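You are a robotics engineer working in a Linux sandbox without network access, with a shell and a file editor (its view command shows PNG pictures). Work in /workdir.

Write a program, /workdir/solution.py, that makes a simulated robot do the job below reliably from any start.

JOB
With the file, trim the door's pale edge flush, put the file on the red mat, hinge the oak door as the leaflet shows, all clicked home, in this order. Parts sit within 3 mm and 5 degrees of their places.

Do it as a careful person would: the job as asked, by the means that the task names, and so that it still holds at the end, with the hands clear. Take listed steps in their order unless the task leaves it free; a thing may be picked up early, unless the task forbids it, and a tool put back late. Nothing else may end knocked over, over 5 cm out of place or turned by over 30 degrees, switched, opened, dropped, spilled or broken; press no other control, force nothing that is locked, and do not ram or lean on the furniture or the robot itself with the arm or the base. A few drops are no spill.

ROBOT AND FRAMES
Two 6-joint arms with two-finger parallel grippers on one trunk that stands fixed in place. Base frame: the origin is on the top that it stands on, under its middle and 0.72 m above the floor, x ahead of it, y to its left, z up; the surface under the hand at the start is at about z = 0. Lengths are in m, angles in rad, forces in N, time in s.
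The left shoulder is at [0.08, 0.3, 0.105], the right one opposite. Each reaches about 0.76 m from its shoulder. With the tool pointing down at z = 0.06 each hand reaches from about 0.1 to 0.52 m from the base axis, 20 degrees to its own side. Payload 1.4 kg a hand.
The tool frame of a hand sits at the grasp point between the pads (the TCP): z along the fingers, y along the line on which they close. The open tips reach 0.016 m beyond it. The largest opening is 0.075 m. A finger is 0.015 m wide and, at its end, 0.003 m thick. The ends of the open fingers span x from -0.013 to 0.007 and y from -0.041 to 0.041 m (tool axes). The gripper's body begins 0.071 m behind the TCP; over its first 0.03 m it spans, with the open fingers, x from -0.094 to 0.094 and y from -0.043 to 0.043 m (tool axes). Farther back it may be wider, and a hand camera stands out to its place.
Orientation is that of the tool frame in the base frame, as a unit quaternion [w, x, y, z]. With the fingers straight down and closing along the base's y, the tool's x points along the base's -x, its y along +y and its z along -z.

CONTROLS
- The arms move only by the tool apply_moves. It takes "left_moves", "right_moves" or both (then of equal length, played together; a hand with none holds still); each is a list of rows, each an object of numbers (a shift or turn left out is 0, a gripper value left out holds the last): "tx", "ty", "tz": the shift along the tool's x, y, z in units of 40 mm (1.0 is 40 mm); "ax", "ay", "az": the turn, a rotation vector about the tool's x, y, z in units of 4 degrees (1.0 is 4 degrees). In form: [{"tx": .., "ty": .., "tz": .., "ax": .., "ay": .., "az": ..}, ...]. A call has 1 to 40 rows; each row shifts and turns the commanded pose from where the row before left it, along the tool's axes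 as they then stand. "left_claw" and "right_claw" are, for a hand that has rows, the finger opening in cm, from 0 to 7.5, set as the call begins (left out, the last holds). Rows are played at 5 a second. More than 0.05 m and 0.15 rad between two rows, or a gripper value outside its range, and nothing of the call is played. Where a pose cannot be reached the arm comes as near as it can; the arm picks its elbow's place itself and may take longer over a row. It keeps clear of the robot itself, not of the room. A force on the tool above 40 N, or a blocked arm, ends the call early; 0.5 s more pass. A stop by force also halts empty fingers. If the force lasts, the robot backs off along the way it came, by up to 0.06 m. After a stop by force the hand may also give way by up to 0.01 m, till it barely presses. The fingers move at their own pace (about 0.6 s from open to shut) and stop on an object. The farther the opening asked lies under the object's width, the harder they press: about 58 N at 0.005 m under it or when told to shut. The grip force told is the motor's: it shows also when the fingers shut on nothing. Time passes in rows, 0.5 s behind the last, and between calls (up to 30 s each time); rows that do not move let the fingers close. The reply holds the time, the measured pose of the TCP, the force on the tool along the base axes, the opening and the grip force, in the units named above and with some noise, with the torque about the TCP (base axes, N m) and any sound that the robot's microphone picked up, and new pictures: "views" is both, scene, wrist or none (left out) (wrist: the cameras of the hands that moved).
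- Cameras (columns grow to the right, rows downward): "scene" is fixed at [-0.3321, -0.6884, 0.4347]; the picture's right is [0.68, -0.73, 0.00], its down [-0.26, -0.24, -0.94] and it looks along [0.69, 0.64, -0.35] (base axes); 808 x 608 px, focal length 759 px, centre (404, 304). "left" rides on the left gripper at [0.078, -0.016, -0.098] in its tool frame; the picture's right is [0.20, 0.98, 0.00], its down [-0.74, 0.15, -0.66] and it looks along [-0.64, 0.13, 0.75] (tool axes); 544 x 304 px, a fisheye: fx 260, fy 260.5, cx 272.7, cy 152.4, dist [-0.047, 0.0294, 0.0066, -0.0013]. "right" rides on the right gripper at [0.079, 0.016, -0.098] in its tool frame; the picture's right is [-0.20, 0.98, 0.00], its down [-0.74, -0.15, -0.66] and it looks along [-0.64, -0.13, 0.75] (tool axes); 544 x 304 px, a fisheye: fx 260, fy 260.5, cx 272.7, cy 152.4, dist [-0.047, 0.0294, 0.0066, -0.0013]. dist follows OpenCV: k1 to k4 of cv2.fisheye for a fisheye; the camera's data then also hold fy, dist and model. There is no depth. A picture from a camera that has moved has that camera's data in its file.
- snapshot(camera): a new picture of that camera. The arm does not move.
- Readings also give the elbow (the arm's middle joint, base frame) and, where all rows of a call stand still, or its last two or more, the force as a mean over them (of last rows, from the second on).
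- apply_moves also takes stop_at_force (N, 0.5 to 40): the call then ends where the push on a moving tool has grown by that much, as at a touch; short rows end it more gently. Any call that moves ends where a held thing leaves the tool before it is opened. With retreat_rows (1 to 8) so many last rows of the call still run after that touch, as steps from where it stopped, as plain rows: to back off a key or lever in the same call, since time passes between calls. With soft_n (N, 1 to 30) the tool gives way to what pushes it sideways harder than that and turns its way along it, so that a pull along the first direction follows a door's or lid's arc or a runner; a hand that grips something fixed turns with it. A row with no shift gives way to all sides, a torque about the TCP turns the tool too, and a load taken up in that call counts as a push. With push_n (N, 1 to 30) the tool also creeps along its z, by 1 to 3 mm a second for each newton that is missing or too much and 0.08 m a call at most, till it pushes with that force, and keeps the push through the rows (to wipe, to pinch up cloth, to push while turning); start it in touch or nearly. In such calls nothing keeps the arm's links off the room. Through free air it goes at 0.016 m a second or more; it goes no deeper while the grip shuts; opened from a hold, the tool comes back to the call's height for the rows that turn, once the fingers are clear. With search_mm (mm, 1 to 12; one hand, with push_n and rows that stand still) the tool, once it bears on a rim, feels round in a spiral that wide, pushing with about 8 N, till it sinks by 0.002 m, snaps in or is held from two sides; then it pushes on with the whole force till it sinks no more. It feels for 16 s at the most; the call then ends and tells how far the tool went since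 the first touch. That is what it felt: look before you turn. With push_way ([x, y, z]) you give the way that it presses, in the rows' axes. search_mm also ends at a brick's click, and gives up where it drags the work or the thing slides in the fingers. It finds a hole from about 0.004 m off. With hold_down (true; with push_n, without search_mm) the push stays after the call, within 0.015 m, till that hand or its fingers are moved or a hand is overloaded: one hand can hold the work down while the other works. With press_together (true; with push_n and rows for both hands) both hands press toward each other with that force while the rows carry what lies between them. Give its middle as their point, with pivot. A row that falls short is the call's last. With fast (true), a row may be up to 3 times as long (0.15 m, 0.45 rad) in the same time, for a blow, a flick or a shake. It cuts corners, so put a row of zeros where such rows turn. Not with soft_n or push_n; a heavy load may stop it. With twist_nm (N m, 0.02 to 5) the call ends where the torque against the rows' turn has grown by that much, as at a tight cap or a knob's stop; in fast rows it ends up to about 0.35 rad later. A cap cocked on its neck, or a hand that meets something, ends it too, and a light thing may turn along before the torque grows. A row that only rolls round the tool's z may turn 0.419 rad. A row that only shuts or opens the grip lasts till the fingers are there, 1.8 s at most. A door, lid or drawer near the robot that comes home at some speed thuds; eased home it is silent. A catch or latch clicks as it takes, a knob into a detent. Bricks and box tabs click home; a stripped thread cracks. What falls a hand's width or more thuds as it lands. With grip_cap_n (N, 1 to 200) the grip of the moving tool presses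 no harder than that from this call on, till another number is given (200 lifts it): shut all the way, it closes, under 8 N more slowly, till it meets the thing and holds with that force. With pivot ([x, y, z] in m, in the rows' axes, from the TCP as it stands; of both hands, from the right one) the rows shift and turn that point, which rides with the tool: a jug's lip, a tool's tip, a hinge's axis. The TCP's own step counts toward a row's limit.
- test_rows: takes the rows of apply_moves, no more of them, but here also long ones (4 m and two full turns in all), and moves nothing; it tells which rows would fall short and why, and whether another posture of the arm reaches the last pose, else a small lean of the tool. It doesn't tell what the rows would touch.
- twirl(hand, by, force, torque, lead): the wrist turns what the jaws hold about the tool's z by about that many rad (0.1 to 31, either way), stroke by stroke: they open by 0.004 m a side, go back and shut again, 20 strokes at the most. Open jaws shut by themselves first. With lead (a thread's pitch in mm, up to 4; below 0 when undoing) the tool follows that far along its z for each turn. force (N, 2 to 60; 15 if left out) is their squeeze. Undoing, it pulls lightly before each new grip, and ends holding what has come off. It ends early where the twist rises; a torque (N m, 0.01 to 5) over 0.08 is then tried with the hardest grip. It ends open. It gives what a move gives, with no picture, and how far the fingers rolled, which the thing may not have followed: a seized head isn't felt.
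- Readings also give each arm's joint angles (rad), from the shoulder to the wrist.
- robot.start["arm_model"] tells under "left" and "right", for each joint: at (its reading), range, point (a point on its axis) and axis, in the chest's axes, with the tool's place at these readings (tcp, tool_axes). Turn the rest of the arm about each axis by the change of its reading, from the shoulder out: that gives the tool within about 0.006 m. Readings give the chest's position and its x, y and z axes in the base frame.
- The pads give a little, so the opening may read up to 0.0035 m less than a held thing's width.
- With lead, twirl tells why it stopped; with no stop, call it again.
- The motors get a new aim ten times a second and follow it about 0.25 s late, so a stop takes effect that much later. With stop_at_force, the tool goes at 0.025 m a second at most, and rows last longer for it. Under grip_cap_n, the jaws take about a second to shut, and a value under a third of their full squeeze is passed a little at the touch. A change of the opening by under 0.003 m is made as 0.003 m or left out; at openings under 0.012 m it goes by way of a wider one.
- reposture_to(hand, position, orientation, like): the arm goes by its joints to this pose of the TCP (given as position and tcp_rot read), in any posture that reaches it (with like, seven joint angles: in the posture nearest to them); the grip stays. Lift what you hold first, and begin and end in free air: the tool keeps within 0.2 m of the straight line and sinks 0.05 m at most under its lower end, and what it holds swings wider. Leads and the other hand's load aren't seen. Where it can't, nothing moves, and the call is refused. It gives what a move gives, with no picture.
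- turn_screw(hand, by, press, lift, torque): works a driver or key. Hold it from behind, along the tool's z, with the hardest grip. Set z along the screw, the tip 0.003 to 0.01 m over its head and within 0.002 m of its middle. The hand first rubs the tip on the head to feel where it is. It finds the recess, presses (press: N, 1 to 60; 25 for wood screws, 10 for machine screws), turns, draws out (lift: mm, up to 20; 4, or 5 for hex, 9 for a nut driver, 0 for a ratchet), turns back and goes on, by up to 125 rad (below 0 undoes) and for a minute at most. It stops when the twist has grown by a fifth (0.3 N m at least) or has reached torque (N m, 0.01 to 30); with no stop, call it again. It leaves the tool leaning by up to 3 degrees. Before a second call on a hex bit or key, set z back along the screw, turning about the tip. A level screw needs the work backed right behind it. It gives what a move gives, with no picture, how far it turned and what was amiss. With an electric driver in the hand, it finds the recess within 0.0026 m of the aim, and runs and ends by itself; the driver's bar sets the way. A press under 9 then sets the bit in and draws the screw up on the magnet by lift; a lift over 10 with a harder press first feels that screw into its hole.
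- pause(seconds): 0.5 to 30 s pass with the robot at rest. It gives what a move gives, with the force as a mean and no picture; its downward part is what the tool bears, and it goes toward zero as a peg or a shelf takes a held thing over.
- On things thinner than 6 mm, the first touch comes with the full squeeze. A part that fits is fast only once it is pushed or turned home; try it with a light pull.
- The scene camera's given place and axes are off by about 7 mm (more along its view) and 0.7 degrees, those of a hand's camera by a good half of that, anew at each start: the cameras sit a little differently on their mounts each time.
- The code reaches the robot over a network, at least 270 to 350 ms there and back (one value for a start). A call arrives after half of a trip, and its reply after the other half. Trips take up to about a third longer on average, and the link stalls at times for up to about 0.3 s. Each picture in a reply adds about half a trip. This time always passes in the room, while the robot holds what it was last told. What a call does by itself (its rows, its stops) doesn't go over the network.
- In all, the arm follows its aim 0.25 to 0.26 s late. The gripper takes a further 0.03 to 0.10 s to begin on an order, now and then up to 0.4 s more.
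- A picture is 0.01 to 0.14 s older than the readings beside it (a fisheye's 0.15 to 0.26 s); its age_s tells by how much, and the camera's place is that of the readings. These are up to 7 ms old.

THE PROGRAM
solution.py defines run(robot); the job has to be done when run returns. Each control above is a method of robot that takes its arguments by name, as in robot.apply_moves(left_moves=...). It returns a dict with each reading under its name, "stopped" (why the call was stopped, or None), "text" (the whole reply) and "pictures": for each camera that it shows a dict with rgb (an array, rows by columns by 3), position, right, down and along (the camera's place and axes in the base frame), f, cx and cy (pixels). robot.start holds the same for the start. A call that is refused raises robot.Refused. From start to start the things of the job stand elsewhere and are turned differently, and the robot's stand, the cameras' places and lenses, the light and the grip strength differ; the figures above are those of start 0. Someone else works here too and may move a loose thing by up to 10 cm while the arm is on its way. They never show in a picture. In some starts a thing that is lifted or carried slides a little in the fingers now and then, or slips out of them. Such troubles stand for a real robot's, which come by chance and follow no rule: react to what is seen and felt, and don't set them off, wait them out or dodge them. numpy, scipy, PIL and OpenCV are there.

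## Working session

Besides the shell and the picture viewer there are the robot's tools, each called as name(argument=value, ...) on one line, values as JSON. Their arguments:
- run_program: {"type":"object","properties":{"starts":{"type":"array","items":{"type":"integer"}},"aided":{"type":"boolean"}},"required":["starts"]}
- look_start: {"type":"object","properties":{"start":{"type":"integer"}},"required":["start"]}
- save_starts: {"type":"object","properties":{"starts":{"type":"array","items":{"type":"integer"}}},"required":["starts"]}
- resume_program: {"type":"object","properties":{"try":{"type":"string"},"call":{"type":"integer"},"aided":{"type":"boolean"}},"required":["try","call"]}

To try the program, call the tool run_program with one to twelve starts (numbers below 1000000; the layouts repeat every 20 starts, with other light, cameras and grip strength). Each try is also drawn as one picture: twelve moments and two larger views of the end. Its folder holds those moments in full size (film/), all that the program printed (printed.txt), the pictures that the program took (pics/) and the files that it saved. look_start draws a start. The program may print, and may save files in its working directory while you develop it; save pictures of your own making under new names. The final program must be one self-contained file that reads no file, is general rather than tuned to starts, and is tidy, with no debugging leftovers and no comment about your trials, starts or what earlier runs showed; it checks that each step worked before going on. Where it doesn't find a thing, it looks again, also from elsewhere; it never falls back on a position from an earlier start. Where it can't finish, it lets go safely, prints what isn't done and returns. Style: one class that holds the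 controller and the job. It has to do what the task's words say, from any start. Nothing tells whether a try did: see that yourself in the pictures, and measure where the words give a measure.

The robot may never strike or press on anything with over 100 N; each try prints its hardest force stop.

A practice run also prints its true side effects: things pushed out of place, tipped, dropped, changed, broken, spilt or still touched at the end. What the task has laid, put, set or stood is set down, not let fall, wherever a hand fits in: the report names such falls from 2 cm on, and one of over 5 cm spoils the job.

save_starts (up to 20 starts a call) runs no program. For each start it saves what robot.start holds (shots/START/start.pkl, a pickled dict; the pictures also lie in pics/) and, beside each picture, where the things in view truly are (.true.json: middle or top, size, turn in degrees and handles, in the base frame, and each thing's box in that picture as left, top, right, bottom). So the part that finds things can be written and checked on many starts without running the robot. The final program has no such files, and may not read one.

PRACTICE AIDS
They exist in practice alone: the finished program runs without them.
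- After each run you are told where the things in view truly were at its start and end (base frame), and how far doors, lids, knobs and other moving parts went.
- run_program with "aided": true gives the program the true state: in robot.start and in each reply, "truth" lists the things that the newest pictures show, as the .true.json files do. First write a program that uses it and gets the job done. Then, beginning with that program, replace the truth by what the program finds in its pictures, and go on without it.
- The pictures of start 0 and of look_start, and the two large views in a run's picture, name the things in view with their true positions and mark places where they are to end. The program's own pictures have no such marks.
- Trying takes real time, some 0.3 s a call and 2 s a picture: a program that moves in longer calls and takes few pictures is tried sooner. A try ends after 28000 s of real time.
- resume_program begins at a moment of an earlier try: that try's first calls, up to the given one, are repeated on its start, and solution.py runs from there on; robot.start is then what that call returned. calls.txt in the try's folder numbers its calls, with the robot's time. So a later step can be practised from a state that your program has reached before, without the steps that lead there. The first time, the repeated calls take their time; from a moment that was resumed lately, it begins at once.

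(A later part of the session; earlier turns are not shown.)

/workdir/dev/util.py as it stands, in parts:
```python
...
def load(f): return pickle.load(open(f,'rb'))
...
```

run_program(starts=[203,206,207,209,212,215,216,218,234,237,230,239], aided=true)

```text
start 203: the program ran to its end; ended at 1520 s after 259 calls; force stops 0; side effects: none; picture: runs/036_start203/film.png
truly, at the start (base frame, m): file middle [0.319, -0.325, 0.028], turned 30.0 degrees; small oak door middle [0.269, -0.02, 0.041], turned -90.0 degrees; red mat top [0.319, -0.325, 0.021], turned -90.0 degrees; cup hinge middle [0.225, 0.215, 0.023], turned -90.0 degrees; cup hinge middle [0.225, 0.315, 0.023], turned -90.0 degrees; expanding pin middle [0.319, 0.19, 0.017], turned -90.0 degrees; expanding pin middle [0.319, 0.235, 0.017], turned -90.0 degrees; arm cover middle [0.394, 0.215, 0.019], turned -90.0 degrees; expanding pin middle [0.319, 0.28, 0.017], turned -90.0 degrees; expanding pin middle [0.353, 0.465, 0.006], turned 162.0 degrees; arm cover middle [0.394, 0.265, 0.019], turned -90.0 degrees; hinge leaflet middle [0.594, -0.245, 0.133], turned -90.0 degrees; press leaflet middle [0.594, 0.205, 0.133], turned -90.0 degrees; door job board middle [0.319, -0.02, 0.021], turned -90.0 degrees; rough pine batten middle [0.81, -0.382, 0.014], turned 90.0 degrees
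truly, at the end (base frame, m): file middle [0.319, -0.323, 0.028], turned 30.0 degrees; small oak door middle [0.27, -0.02, 0.041], turned -90.0 degrees; red mat top [0.319, -0.325, 0.021], turned -90.0 degrees; cup hinge middle [0.225, 0.215, 0.023], turned -90.0 degrees; cup hinge middle [0.225, 0.315, 0.023], turned -90.0 degrees; expanding pin middle [0.319, 0.19, 0.017], turned -90.0 degrees; expanding pin middle [0.319, 0.235, 0.017], turned -90.0 degrees; arm cover middle [0.394, 0.215, 0.019], turned -90.0 degrees; expanding pin middle [0.319, 0.28, 0.017], turned -90.0 degrees; expanding pin middle [0.353, 0.465, 0.006], turned 162.0 degrees; arm cover middle [0.394, 0.265, 0.019], turned -90.0 degrees; door job board middle [0.319, -0.02, 0.021], turned -90.0 degrees; press leaflet middle [0.594, 0.205, 0.133], turned -90.0 degrees
Not done: not every hinge is fitted, and the steps after that are left.
RESULT None
 end call 259 real 1937 wait 1352 cpu 380

start 206: the program ran to its end; ended at 995 s after 268 calls; force stops 0; side effects: none; picture: runs/036_start206/film.png
truly, at the start (base frame, m): file middle [0.369, -0.275, 0.028], turned 30.0 degrees; small oak door middle [0.319, 0.03, 0.041], turned -90.0 degrees; red mat top [0.369, -0.275, 0.021], turned -90.0 degrees; cup hinge middle [0.275, 0.265, 0.023], turned -90.0 degrees; cup hinge middle [0.275, 0.365, 0.023], turned -90.0 degrees; expanding pin middle [0.369, 0.24, 0.017], turned -90.0 degrees; expanding pin middle [0.369, 0.285, 0.017], turned -90.0 degrees; arm cover middle [0.444, 0.265, 0.019], turned -90.0 degrees; expanding pin middle [0.369, 0.33, 0.017], turned -90.0 degrees; expanding pin middle [0.369, 0.375, 0.017], turned -90.0 degrees; arm cover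 middle [0.444, 0.315, 0.019], turned -90.0 degrees; press leaflet middle [0.644, 0.255, 0.133], turned -90.0 degrees; hinge leaflet middle [0.644, -0.195, 0.133], turned -90.0 degrees; door job board middle [0.369, 0.03, 0.021], turned -90.0 degrees
truly, at the end (base frame, m): file middle [0.368, -0.275, 0.028], turned 30.0 degrees; small oak door middle [0.32, 0.031, 0.041], turned -90.0 degrees; red mat top [0.369, -0.275, 0.021], turned -90.0 degrees; cup hinge middle [0.423, -0.055, 0.055], turned -90.0 degrees; cup hinge middle [0.423, 0.116, 0.056], turned -90.0 degrees; expanding pin middle [0.388, 0.092, 0.052], turned -145.0 degrees; expanding pin middle [0.388, -0.03, 0.052], turned -132.0 degrees; arm cover middle [0.437, -0.055, 0.073], turned -90.0 degrees; expanding pin middle [0.388, -0.078, 0.052], turned -156.0 degrees; expanding pin middle [0.388, 0.14, 0.052], turned -130.0 degrees; arm cover middle [0.437, 0.116, 0.073], turned -90.0 degrees; press leaflet middle [0.644, 0.255, 0.133], turned -90.0 degrees; door job board middle [0.369, 0.03, 0.021], turned -90.0 degrees; hinge leaflet middle [0.644, -0.195, 0.133], turned -90.0 degrees
The edge is flush, the file is on the mat and the door is hinged.
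RESULT None
 end call 268 real 1560 wait 1319 cpu 93

start 207: the program ran to its end; ended at 1171 s after 332 calls; force stops 1, the hardest at 40 N; side effects: none; picture: runs/036_start207/film.png
truly, at the start (base frame, m): file middle [0.319, -0.225, 0.028], turned 30.0 degrees; small oak door middle [0.269, 0.08, 0.041], turned -90.0 degrees; red mat top [0.319, -0.225, 0.021], turned -90.0 degrees; cup hinge middle [0.225, 0.315, 0.023], turned -90.0 degrees; cup hinge middle [0.144, 0.437, 0.016], turned -76.0 degrees; expanding pin middle [0.319, 0.29, 0.017], turned -90.0 degrees; expanding pin middle [0.319, 0.335, 0.017], turned -90.0 degrees; arm cover middle [0.394, 0.315, 0.019], turned -90.0 degrees; expanding pin middle [0.319, 0.38, 0.017], turned -90.0 degrees; expanding pin middle [0.319, 0.425, 0.017], turned -90.0 degrees; arm cover middle [0.394, 0.365, 0.019], turned -90.0 degrees; press leaflet middle [0.594, 0.305, 0.133], turned -90.0 degrees; hinge leaflet middle [0.594, -0.145, 0.133], turned -90.0 degrees; door job board middle [0.319, 0.08, 0.021], turned -90.0 degrees; rough pine batten middle [0.81, -0.282, 0.014], turned 90.0 degrees
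truly, at the end (base frame, m): file middle [0.32, -0.223, 0.028], turned 30.0 degrees; small oak door middle [0.269, 0.081, 0.041], turned -90.0 degrees; red mat top [0.319, -0.225, 0.021], turned -90.0 degrees; cup hinge middle [0.372, 0.165, 0.055], turned -90.0 degrees; cup hinge middle [0.372, -0.004, 0.055], turned -90.0 degrees; expanding pin middle [0.337, 0.019, 0.053], turned -95.0 degrees; expanding pin middle [0.337, 0.189, 0.052], turned -121.0 degrees; arm cover middle [0.386, 0.165, 0.073], turned -90.0 degrees; expanding pin middle [0.337, 0.141, 0.052], turned -167.0 degrees; expanding pin middle [0.337, -0.029, 0.052], turned -171.0 degrees; arm cover middle [0.386, -0.005, 0.072], turned -90.0 degrees; press leaflet middle [0.594, 0.305, 0.133], turned -90.0 degrees; door job board middle [0.319, 0.08, 0.021], turned -90.0 degrees; hinge leaflet middle [0.594, -0.145, 0.133], turned -90.0 degrees
The edge is flush, the file is on the mat and the door is hinged.
RESULT None
 end call 332 real 1813 wait 1580 cpu 86

start 209: the program ran to its end; ended at 2393 s after 851 calls; force stops 0; side effects: none; picture: runs/036_start209/film.png
truly, at the start (base frame, m): file middle [0.319, -0.325, 0.028], turned 30.0 degrees; small oak door middle [0.269, -0.02, 0.041], turned -90.0 degrees; red mat top [0.319, -0.325, 0.021], turned -90.0 degrees; cup hinge middle [0.225, 0.215, 0.023], turned -90.0 degrees; cup hinge middle [0.225, 0.315, 0.023], turned -90.0 degrees; expanding pin middle [0.319, 0.19, 0.017], turned -90.0 degrees; expanding pin middle [0.132, 0.203, 0.011], turned -113.0 degrees; arm cover middle [0.394, 0.215, 0.019], turned -90.0 degrees; expanding pin middle [0.319, 0.28, 0.017], turned -90.0 degrees; expanding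 pin middle [0.347, 0.42, 0.011], turned -37.0 degrees; arm cover middle [0.394, 0.265, 0.019], turned -90.0 degrees; hinge leaflet middle [0.594, -0.245, 0.133], turned -90.0 degrees; press leaflet middle [0.594, 0.205, 0.133], turned -90.0 degrees; door job board middle [0.319, -0.02, 0.021], turned -90.0 degrees; rough pine batten middle [0.81, -0.382, 0.014], turned 90.0 degrees; white spirit bottle middle [0.76, -0.04, 0.122], turned 70.0 degrees
truly, at the end (base frame, m): file middle [0.327, -0.322, 0.028], turned 30.0 degrees; small oak door middle [0.268, -0.02, 0.041], turned -90.0 degrees; red mat top [0.319, -0.325, 0.021], turned -90.0 degrees; cup hinge middle [0.372, -0.105, 0.055], turned -90.0 degrees; cup hinge middle [0.372, 0.066, 0.055], turned -89.0 degrees; expanding pin middle [0.336, -0.08, 0.053], turned -125.0 degrees; expanding pin middle [0.336, 0.089, 0.053], turned 177.0 degrees; arm cover middle [0.386, 0.066, 0.073], turned -90.0 degrees; expanding pin middle [0.337, -0.128, 0.054], turned -140.0 degrees; expanding pin middle [0.336, 0.041, 0.053], turned 180.0 degrees; arm cover middle [0.387, -0.105, 0.073], turned -90.0 degrees; hinge leaflet middle [0.594, -0.245, 0.133], turned -90.0 degrees; press leaflet middle [0.594, 0.205, 0.133], turned -90.0 degrees; door job board middle [0.319, -0.02, 0.021], turned -90.0 degrees
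Not done: not every cover is fitted, and the steps after that are left.
RESULT None
 end call 851 real 2857 wait 2569 cpu 125

start 212: the program ran to its end; ended at 1460 s after 368 calls; force stops 0; side effects: none; picture: runs/036_start212/film.png
truly, at the start (base frame, m): file middle [0.369, -0.325, 0.028], turned 30.0 degrees; small oak door middle [0.319, -0.02, 0.041], turned -90.0 degrees; red mat top [0.369, -0.325, 0.021], turned -90.0 degrees; cup hinge middle [0.275, 0.215, 0.023], turned -90.0 degrees; cup hinge middle [0.36, 0.414, 0.02], turned 130.0 degrees; expanding pin middle [0.369, 0.19, 0.017], turned -90.0 degrees; expanding pin middle [0.241, 0.316, 0.017], turned 24.0 degrees; arm cover middle [0.444, 0.215, 0.019], turned -90.0 degrees; expanding pin middle [0.265, 0.42, 0.011], turned -96.0 degrees; expanding pin middle [0.369, 0.325, 0.017], turned -90.0 degrees; arm cover middle [0.444, 0.265, 0.019], turned -90.0 degrees; hinge leaflet middle [0.644, -0.245, 0.133], turned -90.0 degrees; press leaflet middle [0.644, 0.205, 0.133], turned -90.0 degrees; door job board middle [0.369, -0.02, 0.021], turned -90.0 degrees
truly, at the end (base frame, m): file middle [0.374, -0.326, 0.028], turned 30.0 degrees; small oak door middle [0.319, -0.02, 0.041], turned -90.0 degrees; red mat top [0.369, -0.325, 0.021], turned -90.0 degrees; cup hinge middle [0.422, -0.105, 0.055], turned -90.0 degrees; cup hinge middle [0.421, 0.066, 0.055], turned -90.0 degrees; expanding pin middle [0.387, -0.08, 0.052], turned -114.0 degrees; expanding pin middle [0.386, 0.09, 0.052], turned 158.0 degrees; arm cover middle [0.436, 0.066, 0.073], turned -90.0 degrees; expanding pin middle [0.386, 0.042, 0.053], turned 117.0 degrees; expanding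 pin middle [0.387, -0.128, 0.052], turned -157.0 degrees; arm cover middle [0.436, -0.104, 0.073], turned -89.0 degrees; hinge leaflet middle [0.644, -0.245, 0.133], turned -90.0 degrees; door job board middle [0.369, -0.02, 0.021], turned -90.0 degrees; press leaflet middle [0.644, 0.205, 0.133], turned -90.0 degrees
The edge is flush, the file is on the mat and the door is hinged.
RESULT None
 end call 368 real 1916 wait 1588 cpu 159

start 215: the program ran to its end; ended at 1721 s after 371 calls; force stops 1, the hardest at 40 N; side effects: none; picture: runs/036_start215/film.png
truly, at the start (base frame, m): file middle [0.369, -0.275, 0.028], turned 30.0 degrees; small oak door middle [0.319, 0.03, 0.041], turned -90.0 degrees; red mat top [0.369, -0.275, 0.021], turned -90.0 degrees; cup hinge middle [0.275, 0.265, 0.023], turned -90.0 degrees; cup hinge middle [0.275, 0.365, 0.023], turned -90.0 degrees; expanding pin middle [0.369, 0.24, 0.017], turned -90.0 degrees; expanding pin middle [0.369, 0.285, 0.017], turned -90.0 degrees; arm cover middle [0.444, 0.265, 0.019], turned -90.0 degrees; expanding pin middle [0.305, 0.518, 0.006], turned -164.0 degrees; expanding pin middle [0.125, 0.395, 0.006], turned -91.0 degrees; arm cover middle [0.444, 0.315, 0.019], turned -90.0 degrees; press leaflet middle [0.644, 0.255, 0.133], turned -90.0 degrees; hinge leaflet middle [0.644, -0.195, 0.133], turned -90.0 degrees; door job board middle [0.369, 0.03, 0.021], turned -90.0 degrees
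truly, at the end (base frame, m): file middle [0.371, -0.277, 0.028], turned 30.0 degrees; small oak door middle [0.318, 0.029, 0.041], turned -90.0 degrees; red mat top [0.369, -0.275, 0.021], turned -90.0 degrees; cup hinge middle [0.421, -0.055, 0.055], turned -90.0 degrees; cup hinge middle [0.421, 0.115, 0.056], turned -90.0 degrees; expanding pin middle [0.386, -0.032, 0.052], turned -115.0 degrees; expanding pin middle [0.386, -0.08, 0.052], turned -143.0 degrees; expanding pin middle [0.386, 0.091, 0.052], turned -17.0 degrees; expanding pin middle [0.054, 0.473, 0.007], turned -11.0 degrees; press leaflet middle [0.644, 0.255, 0.133], turned -90.0 degrees; hinge leaflet middle [0.644, -0.195, 0.133], turned -90.0 degrees; door job board middle [0.369, 0.03, 0.021], turned -90.0 degrees
Not done: not every pin is fitted, and the steps after that are left.
RESULT None
 end call 371 real 2060 wait 1626 cpu 230

start 216: the program ran to its end; ended at 1332 s after 361 calls; force stops 0; side effects: none; picture: runs/036_start216/film.png
truly, at the start (base frame, m): file middle [0.369, -0.275, 0.028], turned 30.0 degrees; small oak door middle [0.319, 0.03, 0.041], turned -90.0 degrees; red mat top [0.369, -0.275, 0.021], turned -90.0 degrees; cup hinge middle [0.275, 0.265, 0.023], turned -90.0 degrees; cup hinge middle [0.275, 0.365, 0.023], turned -90.0 degrees; expanding pin middle [0.369, 0.24, 0.017], turned -90.0 degrees; expanding pin middle [0.187, 0.407, 0.011], turned -59.0 degrees; arm cover middle [0.375, 0.48, 0.009], turned -91.0 degrees; expanding pin middle [0.369, 0.33, 0.017], turned -90.0 degrees; expanding pin middle [0.328, 0.463, 0.017], turned -35.0 degrees; arm cover middle [0.177, 0.333, 0.009], turned -158.0 degrees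; hinge leaflet middle [0.644, -0.195, 0.133], turned -90.0 degrees; door job board middle [0.369, 0.03, 0.021], turned -90.0 degrees
truly, at the end (base frame, m): file middle [0.371, -0.275, 0.028], turned 30.0 degrees; small oak door middle [0.319, 0.03, 0.041], turned -90.0 degrees; red mat top [0.369, -0.275, 0.021], turned -90.0 degrees; cup hinge middle [0.423, -0.054, 0.056], turned -90.0 degrees; cup hinge middle [0.422, 0.116, 0.055], turned -90.0 degrees; expanding pin middle [0.388, -0.078, 0.052], turned -138.0 degrees; expanding pin middle [0.387, 0.092, 0.052], turned -75.0 degrees; arm cover middle [0.437, -0.054, 0.073], turned 91.0 degrees; expanding pin middle [0.388, -0.03, 0.052], turned -139.0 degrees; expanding pin middle [0.387, 0.14, 0.052], turned 174.0 degrees; arm cover middle [0.437, 0.116, 0.073], turned 90.0 degrees; press leaflet middle [0.644, 0.255, 0.133], turned -90.0 degrees; door job board middle [0.369, 0.03, 0.021], turned -90.0 degrees; hinge leaflet middle [0.644, -0.195, 0.133], turned -90.0 degrees
The edge is flush, the file is on the mat and the door is hinged.
RESULT None
 end call 361 real 1791 wait 1481 cpu 135

start 218: the program ran to its end; ended at 1243 s after 335 calls; force stops 0; side effects: none; picture: runs/036_start218/film.png
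truly, at the start (base frame, m): file middle [0.369, -0.325, 0.028], turned 30.0 degrees; small oak door middle [0.319, -0.02, 0.041], turned -90.0 degrees; red mat top [0.369, -0.325, 0.021], turned -90.0 degrees; cup hinge middle [0.275, 0.215, 0.023], turned -90.0 degrees; cup hinge middle [0.275, 0.315, 0.023], turned -90.0 degrees; expanding pin middle [0.369, 0.19, 0.017], turned -90.0 degrees; expanding pin middle [0.369, 0.235, 0.017], turned -90.0 degrees; arm cover middle [0.444, 0.215, 0.019], turned -90.0 degrees; expanding pin middle [0.369, 0.28, 0.017], turned -90.0 degrees; expanding pin middle [0.355, 0.426, 0.006], turned 177.0 degrees; arm cover middle [0.444, 0.265, 0.019], turned -90.0 degrees; hinge leaflet middle [0.645, -0.271, 0.133], turned -90.0 degrees; press leaflet middle [0.644, 0.205, 0.133], turned -90.0 degrees; door job board middle [0.369, -0.02, 0.021], turned -90.0 degrees
truly, at the end (base frame, m): file middle [0.376, -0.324, 0.028], turned 30.0 degrees; small oak door middle [0.319, -0.019, 0.041], turned -90.0 degrees; red mat top [0.369, -0.325, 0.021], turned -90.0 degrees; cup hinge middle [0.423, -0.104, 0.056], turned -90.0 degrees; cup hinge middle [0.422, 0.066, 0.055], turned -90.0 degrees; expanding pin middle [0.387, -0.08, 0.052], turned -107.0 degrees; expanding pin middle [0.387, 0.042, 0.052], turned -128.0 degrees; arm cover middle [0.437, 0.066, 0.073], turned -90.0 degrees; expanding pin middle [0.387, -0.128, 0.052], turned -149.0 degrees; expanding pin middle [0.387, 0.09, 0.052], turned 139.0 degrees; arm cover middle [0.437, -0.104, 0.073], turned -90.0 degrees; hinge leaflet middle [0.645, -0.271, 0.133], turned -90.0 degrees; door job board middle [0.369, -0.02, 0.021], turned -90.0 degrees; press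 leaflet middle [0.644, 0.205, 0.133], turned -90.0 degrees
The edge is flush, the file is on the mat and the door is hinged.
RESULT None
 end call 335 real 1720 wait 1493 cpu 107

start 234: the program ran to its end; ended at 1496 s after 416 calls; force stops 0; side effects: none; picture: runs/036_start234/film.png
truly, at the start (base frame, m): file middle [0.369, -0.375, 0.028], turned 30.0 degrees; small oak door middle [0.319, -0.07, 0.041], turned -90.0 degrees; red mat top [0.369, -0.375, 0.021], turned -90.0 degrees; cup hinge middle [0.275, 0.165, 0.023], turned -90.0 degrees; cup hinge middle [0.275, 0.265, 0.023], turned -90.0 degrees; expanding pin middle [0.369, 0.14, 0.017], turned -90.0 degrees; expanding pin middle [0.16, 0.112, 0.011], turned 82.0 degrees; arm cover middle [0.176, 0.185, 0.009], turned 6.0 degrees; expanding pin middle [0.408, 0.371, 0.006], turned -171.0 degrees; expanding pin middle [0.274, 0.369, 0.011], turned 45.0 degrees; arm cover middle [0.444, 0.215, 0.019], turned -90.0 degrees; hinge leaflet middle [0.644, -0.295, 0.133], turned -90.0 degrees; door job board middle [0.369, -0.07, 0.021], turned -90.0 degrees; press leaflet middle [0.644, 0.155, 0.133], turned -90.0 degrees
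truly, at the end (base frame, m): file middle [0.371, -0.373, 0.028], turned 30.0 degrees; small oak door middle [0.318, -0.07, 0.041], turned -90.0 degrees; red mat top [0.369, -0.375, 0.021], turned -90.0 degrees; cup hinge middle [0.421, -0.155, 0.055], turned -90.0 degrees; cup hinge middle [0.422, 0.016, 0.055], turned -90.0 degrees; expanding pin middle [0.386, -0.179, 0.052], turned -132.0 degrees; expanding pin middle [0.387, 0.039, 0.053], turned -71.0 degrees; arm cover middle [0.436, 0.016, 0.072], turned 90.0 degrees; expanding pin middle [0.387, -0.009, 0.052], turned 92.0 degrees; expanding pin middle [0.386, -0.131, 0.052], turned -106.0 degrees; arm cover middle [0.436, -0.155, 0.073], turned 90.0 degrees; door job board middle [0.369, -0.07, 0.021], turned -90.0 degrees; hinge leaflet middle [0.644, -0.295, 0.133], turned -90.0 degrees
The edge is flush, the file is on the mat and the door is hinged.
RESULT None
 end call 416 real 1866 wait 1553 cpu 140

start 237: the program ran to its end; ended at 1621 s after 314 calls; force stops 0; side effects: none; picture: runs/036_start237/film.png
truly, at the start (base frame, m): file middle [0.369, -0.375, 0.028], turned 30.0 degrees; small oak door middle [0.319, -0.07, 0.041], turned -90.0 degrees; red mat top [0.369, -0.375, 0.021], turned -90.0 degrees; cup hinge middle [0.275, 0.165, 0.023], turned -90.0 degrees; cup hinge middle [0.275, 0.265, 0.023], turned -90.0 degrees; expanding pin middle [0.145, 0.139, 0.006], turned 106.0 degrees; expanding pin middle [0.369, 0.185, 0.017], turned -90.0 degrees; arm cover middle [0.183, 0.238, 0.006], turned 0.0 degrees; expanding pin middle [0.369, 0.23, 0.017], turned -90.0 degrees; expanding pin middle [0.369, 0.275, 0.017], turned -90.0 degrees; arm cover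 middle [0.317, 0.376, 0.006], turned 106.0 degrees; hinge leaflet middle [0.644, -0.295, 0.133], turned -90.0 degrees; door job board middle [0.369, -0.07, 0.021], turned -90.0 degrees; press leaflet middle [0.644, 0.155, 0.133], turned -90.0 degrees
truly, at the end (base frame, m): file middle [0.37, -0.373, 0.028], turned 30.0 degrees; small oak door middle [0.32, -0.069, 0.041], turned -90.0 degrees; red mat top [0.369, -0.375, 0.021], turned -90.0 degrees; cup hinge middle [0.423, -0.155, 0.056], turned -90.0 degrees; cup hinge middle [0.423, 0.016, 0.056], turned -90.0 degrees; expanding pin middle [0.07, 0.182, 0.007], turned -92.0 degrees; expanding pin middle [0.388, -0.009, 0.052], turned -135.0 degrees; arm cover middle [0.183, 0.238, 0.006], turned 0.0 degrees; expanding pin middle [0.387, -0.131, 0.052], turned -139.0 degrees; expanding pin middle [0.387, -0.179, 0.053], turned -137.0 degrees; arm cover middle [0.317, 0.376, 0.006], turned 106.0 degrees; door job board middle [0.369, -0.07, 0.021], turned -90.0 degrees
Not done: not every pin is fitted, and the steps after that are left.
RESULT None
 end call 314 real 2028 wait 1485 cpu 369

start 230: the program ran to its end; ended at 1311 s after 342 calls; force stops 0; side effects: none; picture: runs/036_start230/film.png
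truly, at the start (base frame, m): file middle [0.369, -0.175, 0.028], turned 30.0 degrees; small oak door middle [0.319, 0.13, 0.041], turned -90.0 degrees; red mat top [0.369, -0.175, 0.021], turned -90.0 degrees; cup hinge middle [0.275, 0.365, 0.023], turned -90.0 degrees; cup hinge middle [0.325, 0.555, 0.02], turned -159.0 degrees; expanding pin middle [0.184, 0.066, 0.011], turned 33.0 degrees; expanding pin middle [0.369, 0.385, 0.017], turned -90.0 degrees; arm cover middle [0.18, 0.38, 0.011], turned -89.0 degrees; expanding pin middle [0.178, 0.348, 0.006], turned 83.0 degrees; expanding pin middle [0.257, 0.476, 0.017], turned 138.0 degrees; arm cover middle [0.178, 0.441, 0.011], turned 84.0 degrees; hinge leaflet middle [0.644, -0.095, 0.133], turned -90.0 degrees; door job board middle [0.369, 0.13, 0.021], turned -90.0 degrees
truly, at the end (base frame, m): file middle [0.37, -0.174, 0.028], turned 30.0 degrees; small oak door middle [0.319, 0.13, 0.041], turned -90.0 degrees; red mat top [0.369, -0.175, 0.021], turned -90.0 degrees; cup hinge middle [0.422, 0.046, 0.055], turned -90.0 degrees; cup hinge middle [0.422, 0.215, 0.055], turned -90.0 degrees; expanding pin middle [0.387, 0.192, 0.052], turned -30.0 degrees; expanding pin middle [0.387, 0.07, 0.052], turned -149.0 degrees; arm cover middle [0.436, 0.215, 0.073], turned 90.0 degrees; expanding pin middle [0.387, 0.24, 0.052], turned -112.0 degrees; expanding pin middle [0.387, 0.022, 0.053], turned 30.0 degrees; arm cover middle [0.437, 0.046, 0.073], turned 90.0 degrees; door job board middle [0.369, 0.13, 0.021], turned -90.0 degrees; press leaflet middle [0.644, 0.355, 0.133], turned -90.0 degrees
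The edge is flush, the file is on the mat and the door is hinged.
RESULT None
 end call 342 real 1737 wait 1456 cpu 116

start 239: the program ran to its end; ended at 1304 s after 370 calls; force stops 0; side effects: none; picture: runs/036_start239/film.png
truly, at the start (base frame, m): file middle [0.369, -0.375, 0.028], turned 30.0 degrees; small oak door middle [0.319, -0.07, 0.041], turned -90.0 degrees; red mat top [0.369, -0.375, 0.021], turned -90.0 degrees; cup hinge middle [0.275, 0.165, 0.023], turned -90.0 degrees; cup hinge middle [0.275, 0.265, 0.023], turned -90.0 degrees; expanding pin middle [0.369, 0.14, 0.017], turned -90.0 degrees; expanding pin middle [0.291, 0.369, 0.011], turned -46.0 degrees; arm cover middle [0.172, 0.123, 0.006], turned 159.0 degrees; expanding pin middle [0.183, 0.277, 0.011], turned 21.0 degrees; expanding pin middle [0.322, 0.422, 0.006], turned -169.0 degrees; arm cover middle [0.444, 0.215, 0.019], turned -90.0 degrees; hinge leaflet middle [0.644, -0.295, 0.133], turned -90.0 degrees; door job board middle [0.369, -0.07, 0.021], turned -90.0 degrees; press leaflet middle [0.644, 0.155, 0.133], turned -90.0 degrees
truly, at the end (base frame, m): file middle [0.373, -0.375, 0.028], turned 30.0 degrees; small oak door middle [0.319, -0.069, 0.041], turned -90.0 degrees; red mat top [0.369, -0.375, 0.021], turned -90.0 degrees; cup hinge middle [0.422, -0.154, 0.055], turned -90.0 degrees; cup hinge middle [0.422, 0.016, 0.055], turned -90.0 degrees; expanding pin middle [0.387, -0.178, 0.052], turned -124.0 degrees; expanding pin middle [0.387, -0.13, 0.053], turned -88.0 degrees; arm cover middle [0.437, 0.016, 0.072], turned -90.0 degrees; expanding pin middle [0.387, -0.008, 0.052], turned -130.0 degrees; expanding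 pin middle [0.387, 0.04, 0.053], turned 155.0 degrees; arm cover middle [0.436, -0.154, 0.072], turned 90.0 degrees; door job board middle [0.369, -0.07, 0.021], turned -90.0 degrees; hinge leaflet middle [0.644, -0.295, 0.133], turned -90.0 degrees
The edge is flush, the file is on the mat and the door is hinged.
RESULT None
 end call 370 real 1805 wait 1525 cpu 109
```

```bash
cd /workdir; cut -c1-190 runs/036_start203/trace.txt | grep -v "stroked\|stretch" | sed -n 1,200p | awk 'NR<=70 || NR%6==0' 
```

```text
13 v11 examine file [-2, -302, 29] t2 h29 share 0.95 err [-70.3, -35.4, 2.9] t1 y30.0
21 v19 examine hinge [-119, 235, 18] t0 h-0 share 0.32 err [0.0, 0.2, 0.2] t0 y-90.0
23 v21 examine hinge [-119, 334, 19] t0 h0 share 0.24 err [0.7, -0.7, 1.2] t0 y-90.0
25    look v23 agree 0.79 twist [-0.2, -1.2, -4.7]
25 v23 examine pin [2, 300, 18] t0 h-7 share 0.15 err [1.9, 0.5, -0.5] t0 y-90.0
27 v25 examine pin [0, 255, 18] t0 h80 share 0.15 err [0.4, -0.1, -0.5] t0 y-90.0
29 v27 examine pin [1, 210, 18] t0 h-64 share 0.16 err [0.9, -0.2, -0.5] t0 y-90.0
31 v29 examine pin [-70, 301, 24] t90 h-116 share -0.03 err [-69.3, 2.0, 6.8] t0 y-90.0
31 v29 examine pin False share 0.00 no truth
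33 v31 examine cover [76, 286, 18] t0 h-179 share 0.45 err [1.1, 0.6, -0.5] t0 y-90.0
35 v33 examine cover [75, 235, 18] t0 h-179 share 0.43 err [0.0, -0.4, -0.0] t0 y-90.0
checkpoint trim call 35 real 371 wait 143 cpu 73
36 v34 hover file [-2, -307, 29] t2 h29 share 0.18 err [-69.9, -40.2, 2.9] t1 y30.0 moved [0.6, -5.1, 0.0, -0.0, -0.0, -0.3]
41  shut miss [1.7, -0.7, 0.2, 0.1, -0.0, -0.2] w 0.0225
43 v35  in hand [-0.9, -2.1, -3.0] share 0.01 agree 0.82 [-120, -136, 76] t7 h3 err [-78.9, -4.3, -8.0] t6 y4.0
44 v36  in hand [0.0, 0.0, 0.0] share 0.02 agree 0.83 [-119, -141, 68] t4 h3 err [-80.2, -4.7, -3.3] t2 y4.0
54 v37  in hand [-0.3, -0.7, -1.0] share 0.03 agree 0.82 [-122, -80, 69] t5 h23 err [-74.2, -30.9, -4.2] t3 y23.0
64 v38  in hand [0.0, 0.0, 0.0] share 0.01 agree 0.79 [-134, -23, 69] t3 h43 err [-58.5, -55.4, -3.8] t2 y44.0
74 v39  in hand [0.0, 0.0, 0.0] share 0.02 agree 0.83 [-138, 26, 69] t4 h47 err [-53.6, -59.6, -3.3] t3 y48.0
84 v40  in hand [0.0, 0.0, 0.0] share 0.02 agree 0.81 [-140, 74, 70] t3 h52 err [-48.5, -63.5, -3.9] t3 y53.0
94 v41  in hand [-0.3, -0.7, -1.0] share 0.02 agree 0.85 [-141, 126, 71] t4 h53 err [-48.6, -63.3, -3.8] t3 y53.0
107 v42  in hand [0.0, 0.0, 0.0] share 0.01 agree 0.90 [0, -305, 41] t1 h30 err [-69.2, -40.9, 4.0] t3 y31.0
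114 ridges [0, 0, 0, 0, 1, 4, 4, 3, 5, 6, 3, 3, 3, 2, 2, 1, 0, 1, 1, 0, 0, 0, 0, 0, 1, 1, 2, 1, 0]
116 v46 examine file [-5, -300, 29] t2 h30 share 0.94 err [-72.1, -36.4, 2.9] t1 y30.0
124 v54 examine pin [-174, -141, 22] t90 h-94 share 0.04 err [-173.9, -349.6, 5.2] t0 y-90.0
124 v54 examine pin False share 0.00 no truth
126 v56 examine pin [-163, 323, 26] t56 h-137 share 0.03 err [-163.9, 22.4, 7.9] t0 y-90.0
128 v58 examine pin [-168, 112, 27] t180 h91 share -0.01 err [-168.0, -98.2, 10.7] t0 y-90.0
128 v58 examine pin False share 0.00 no truth
130 v60 examine pin [-205, 273, 10] t64 h126 share -0.03 err [-206.0, 18.9, -7.6] t0 y-90.0
132 v62 examine pin False share 0.00 no truth
132 v62 examine pin False share 0.00 no truth
132 v62 examine pin False share 0.00 no truth
132 v62 examine pin False share 0.00 no truth
132 v62 examine pin False share 0.00 no truth
132 v62 examine pin False share 0.00 no truth
checkpoint hinge call 132 real 1139 wait 839 cpu 137
132 PLAN hinge [-119, 235, 18] t0 h-0 c 3.0 left g15/0.4 y-0 p28 s0 -> [28, -85, 50] t0 h0 y-0 p28 s0 final
132 PLAN hinge [-119, 235, 18] t0 h-0 c 3.4 left g15/0.0 y-0 p4 s0 -> [28, 85, 50] t0 h30 y30 p4 s0 stage
132 PLAN hinge [-119, 235, 18] t0 h-0 c 3.9 left g15/0.0 y-0 p-20 s0 -> [28, 85, 50] t0 h60 y60 p-20 s0 stage
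132 PLAN hinge [-119, 235, 18] t0 h-0 c 6.6 left g15/1.5 y-0 p-4 s0 -> [28, 85, 50] t0 h45 y45 p-4 s0 stage
133 !! stopped in row 9 (right hand): the arm was blocked; the commanded pose is now the measured one
134 v63 examine hinge [-119, 234, 18] t0 h1 share 0.31 err [0.4, -0.7, 0.7] t0 y-90.0
134 PLAN hinge [-119, 234, 18] t0 h1 c 6.4 left g15/1.5 y1 p-4 s-0 -> [28, 85, 50] t0 h45 y45 p-4 s0 stage
134 PLAN hinge [-119, 234, 18] t0 h1 c 6.7 left g15/1.5 y1 p-32 s-0 -> [28, -85, 50] t0 h60 y60 p-32 s0 stage
151 v79 examine hinge [-93, 245, 31] t23 h-117 share -0.03 err [-9.5, -8.9, 22.2] t0 y-90.0
153 v81 examine hinge [-202, -28, 18] t39 h-73 share -0.06 err [-97.1, -285.6, 1.5] t0 y-90.0
153 v81 examine hinge False share 0.00 no truth
176 v104 examine hinge [-176, 108, 36] t58 h-145 share -0.06 err [-89.2, -133.1, 37.0] t0 y-90.0
176 PLAN hinge [-119, 334, 19] t0 h0 c 3.7 left g15/0.0 y0 p-16 s-0 -> [28, 85, 50] t0 h60 y60 p-16 s0 stage
176 PLAN hinge [-119, 334, 19] t0 h0 c 3.4 left g15/1.5 y0 p0 s-0 -> [28, 85, 50] t0 h0 y-0 p0 s0 final
176 PLAN hinge [-119, 334, 19] t0 h0 c 6.1 left g15/0.0 y0 p-36 s-0 -> [28, 85, 50] t0 h60 y60 p-36 s0 stage
176 PLAN hinge [-119, 334, 19] t0 h0 c 8.3 left g15/1.5 y0 p-20 s-0 -> [28, 85, 50] t0 h60 y60 p-20 s0 stage
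178 v106 examine hinge [-119, 334, 19] t0 h1 share 0.26 err [0.7, -0.7, 1.2] t0 y-90.0
178 PLAN hinge [-119, 334, 19] t0 h1 c 8.3 left g15/1.5 y1 p-20 s-0 -> [28, 85, 50] t0 h60 y60 p-20 s0 stage
178 PLAN hinge [-119, 334, 19] t0 h1 c 8.9 left g15/0.4 y1 p-0 s-0 -> [28, 85, 50] t0 h0 y-0 p0 s0 final
186 v114 examine hinge [-119, 235, 18] t0 h-0 share 0.31 err [-0.2, -0.2, 0.2] t0 y-90.0
188 v116 examine hinge [-119, 235, 18] t0 h-0 share 0.31 err [0.0, -0.2, 0.2] t0 y-90.0
190 v118 examine hinge [43, -71, 66] t41 h-102 share -0.07 err [135.6, -330.8, 50.3] t0 y-90.0
201 v128 examine hinge [101, -243, 41] t55 h128 share -0.04 err [187.6, -470.0, 41.6] t0 y-90.0
218 v145 examine hinge [-88, -184, 34] t0 h166 share -0.09 err [-18.5, -412.7, 16.6] t0 y-90.0
224 PLAN hinge [-119, 235, 18] t0 h-0 c 5.3 left g15/1.5 y-0 p20 s0 -> [28, 85, 50] t0 h0 y-0 p20 s0 final
224 PLAN hinge [-119, 235, 18] t0 h-0 c 7.8 left g15/0.0 y-0 p4 s0 -> [28, 85, 50] t0 h0 y-0 p4 s0 final
224 PLAN hinge [-119, 235, 18] t0 h-0 c 10.0 left g15/0.0 y-0 p-36 s0 -> [28, -85, 50] t0 h60 y60 p-36 s0 stage
224 PLAN hinge [-119, 235, 18] t0 h-0 c 10.1 left g15/0.0 y-0 p28 s0 -> [28, -85, 50] t0 h0 y-0 p28 s0 final
226 v153 examine hinge [-119, 235, 18] t0 h0 share 0.32 err [-0.1, -0.1, 0.3] t0 y-90.0
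226 PLAN hinge [-119, 235, 18] t0 h0 c 10.1 left g15/0.0 y0 p28 s0 -> [28, -85, 50] t0 h0 y-0 p28 s0 final
226 PLAN hinge [-119, 235, 18] t0 h0 c 11.8 left g15/0.0 y0 p-16 s0 -> [28, 85, 50] t0 h60 y60 p-16 s0 stage
234 v161 examine hinge [-119, 335, 19] t0 h0 share 0.26 err [0.5, -0.4, 1.2] t0 y-90.0
236 v163 examine hinge [19, -68, 68] t51 h-138 share -0.06 err [102.2, -316.8, 63.7] t0 y-90.0
240 v167 examine hinge False share 0.00 no truth
242 v169 examine hinge False share 0.00 no truth
256 PLAN hinge [-119, 235, 18] t0 h-0 c 14.9 left g15/1.5 y-0 p-8 s0 -> [28, 85, 50] t0 h45 y45 p-8 s0 stage
RESULT None
```

```bash
cd /workdir; grep -n "!!" runs/036_start203/trace.txt | cut -c1-200 | head; cd dev; cat util.py | cut -c1-220; python - <<'E'
import pickle,numpy as np
L=[]
with open('/workdir/runs/036_start203/log.pkl','rb') as F:
    while True:
        try: L.append(pickle.load(F))
        except EOFError: break
for n,name,k,o in L:
    if 120<=n<=137 or n>255:
        h=[x for x in k if x.endswith('_moves')]
        print(n,name,h,len(k[h[0]]) if h else '', 'R',o['right_position'],o['right_joint angles'],o['right_force'],o.get('stopped'))
E
```

```text
93:133 !! stopped in row 9 (right hand): the arm was blocked; the commanded pose is now the measured one
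import pickle, cv2, numpy as np
from job import *
np.set_printoptions(linewidth=200,suppress=True,precision=2)
def save(f,im): cv2.imwrite('/workdir/pics/'+f,np.ascontiguousarray(im[...,::-1] if im.ndim==3 else im))
def grid(ims,cols):
    h=max(i.shape[0] for i in ims); w=max(i.shape[1] for i in ims); r=(len(ims)+cols-1)//cols
    M=np.zeros((h*r,w*cols,3),np.uint8)
    for k,i in enumerate(ims): M[k//cols*h:k//cols*h+i.shape[0],k%cols*w:k%cols*w+i.shape[1]]=i if i.ndim==3 else i[...,None]
    return M
def load(f): return pickle.load(open(f,'rb'))
def start(s): return load(f'/workdir/shots/{s}/start.pkl')
def true_board(s):
    import json
    return np.array([t for t in json.load(open(f'/workdir/shots/{s%20}/pics/000_scene.true.json'))['things'] if 'board' in t['name']][0]['centre'][:2]+[0])
def big(view,scale=1,gamma=1):
    return cv2.resize((255*(view.rgb/255.)**gamma).astype(np.uint8),None,fx=scale,fy=scale,interpolation=cv2.INTER_CUBIC)
def dots(im,view,P,scale=1,col=(0,255,0),r=1):
    for u in (project(view,P)+.5)*scale-.5:
        if abs(u).max()<1e4: cv2.circle(im,tuple(np.round(u*8).astype(int).tolist()),int(r*8),col,-1,cv2.LINE_AA,3)
    return im
def lines(im,view,Ls,scale=1,col=(0,255,0)):
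    for L in Ls:
        uv=(project(view,L)+0.5)*scale-0.5
        cv2.polylines(im,[np.round(np.clip(uv,-5000,5000)*8).astype(np.int32)],False,col,1,cv2.LINE_AA,3)
    return im
def outline(im,mask,scale=1,col=(0,255,255)):
    m=cv2.resize(mask.astype(np.uint8),None,fx=scale,fy=scale,interpolation=cv2.INTER_NEAREST)
    cv2.drawContours(im,cv2.findContours(m,cv2.RETR_LIST,cv2.CHAIN_APPROX_NONE)[0],-1,col,1); return im
def offline(s):
    j=DoorJob(Record(start=start(s))); j.board=pose(true_board(s)); return j
def calls(d):
    out=[]
    with open(d+'/log.pkl','rb') as F:
        while True:
            try: out.append(pickle.load(F))
            except EOFError: return out
120 apply_moves ['right_moves'] 30 R [0.2163, 0.2721, 0.0684] [1.23, 0.92, 0.0, 0.831, 0.744, 1.208, -0.393] [1.1, 0.0, 0.5] None
121 apply_moves ['right_moves'] 10 R [0.2792, 0.2553, 0.0746] [1.196, 0.871, 0.0, 0.895, 0.667, 1.564, -0.026] [0.5, 0.7, 0.6] None
122 apply_moves ['right_moves'] 10 R [0.2432, 0.1555, 0.1085] [1.183, 0.651, 0.0, 1.042, 1.018, 1.55, -0.026] [0.7, 0.7, -0.2] None
123 apply_moves ['right_moves'] 22 R [0.1325, -0.1744, 0.0858] [0.883, -0.328, 0.0, 2.257, 1.25, 1.597, 0.695] [0.1, 1.0, 0.6] None
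124 apply_moves ['right_moves'] 38 R [0.1429, -0.1795, 0.1002] [0.904, -0.501, 0.0, 2.278, 1.241, 1.321, -0.833] [-0.2, 0.5, 1.2] None
125 apply_moves ['right_moves'] 26 R [0.1872, 0.2501, 0.0952] [1.196, 0.904, 0.0, 0.768, 0.96, 0.866, -0.803] [0.6, -0.3, 1.1] None
126 apply_moves ['right_moves'] 5 R [0.1876, 0.2477, 0.0808] [1.192, 0.902, 0.0, 0.822, 0.927, 0.864, -0.81] [2.0, 1.3, 0.4] None
127 apply_moves ['right_moves'] 29 R [0.1423, 0.0613, 0.0871] [1.271, 0.529, 0.0, 1.304, 1.34, 1.604, 0.878] [-0.1, 1.1, 0.8] None
128 apply_moves ['right_moves'] 28 R [0.1614, 0.0437, 0.0863] [1.328, 0.482, 0.0, 1.374, 1.311, 1.477, -0.798] [0.9, 1.6, -0.1] None
129 apply_moves ['right_moves'] 15 R [0.1291, 0.1588, 0.0588] [1.368, 0.431, 0.0, 1.62, 0.546, 1.344, -0.305] [0.3, 0.6, 0.0] None
130 apply_moves ['right_moves'] 16 R [0.1523, 0.1897, 0.0591] [1.309, 0.827, 0.0, 0.925, 1.145, 1.147, -0.885] [0.5, 1.3, -0.1] None
131 apply_moves ['right_moves'] 20 R [0.333, 0.1867, 0.0899] [1.077, 0.853, 0.0, 0.808, 0.925, 1.66, 0.112] [0.0, 0.3, -0.5] None
132 apply_moves ['right_moves'] 19 R [0.0366, 0.0997, 0.0849] [1.635, 0.564, 0.0, 1.239, 1.314, 1.822, 1.131] [-0.6, 1.1, 0.6] None
133 apply_moves ['right_moves'] 11 R [0.1568, 0.1676, 0.1052] [1.421, 0.833, 0.0, 0.717, 1.395, 1.918, 0.824] [0.0, -1.4, -0.7] stopped in row 9 (right hand): the arm was blocked; the commanded pose is now the measured one
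134 apply_moves ['right_moves'] 29 R [0.2479, 0.1598, 0.0743] [1.105, 0.798, 0.0, 0.923, 1.157, 1.141, -0.874] [0.7, 0.9, 0.9] None
135 apply_moves ['right_moves'] 20 R [0.1002, -0.1246, 0.1301] [1.316, -0.201, 0.0, 1.983, 1.342, 1.545, 0.017] [0.4, 0.8, 0.3] None
136 apply_moves ['right_moves'] 26 R [0.1204, 0.0875, 0.112] [1.408, 0.44, 0.0, 1.325, 1.166, 1.545, -0.028] [-0.3, 0.8, -0.2] None
137 apply_moves ['right_moves'] 12 R [0.1253, 0.1497, 0.0859] [1.389, 0.372, 0.0, 1.593, 0.625, 1.414, -0.218] [0.4, 1.1, -0.6] None
256 apply_moves ['right_moves'] 14 R [0.247, 0.2511, 0.0813] [1.122, 0.883, 0.0, 0.869, 0.771, 0.995, -0.593] [0.4, 0.9, 0.2] None
257 apply_moves ['right_moves'] 24 R [0.2018, 0.18, 0.0635] [1.342, 0.874, 0.0, 0.815, 1.215, 1.932, 0.798] [0.5, 1.6, 0.8] None
258 apply_moves ['right_moves'] 28 R [0.2485, 0.1573, 0.0699] [1.103, 0.799, 0.0, 0.934, 1.155, 1.147, -0.871] [1.6, 1.6, -0.1] None
259 apply_moves ['left_moves'] 5 R [0.2481, 0.1571, 0.0698] [1.103, 0.798, 0.0, 0.935, 1.155, 1.147, -0.871] [0.5, 2.2, 0.8] None
```

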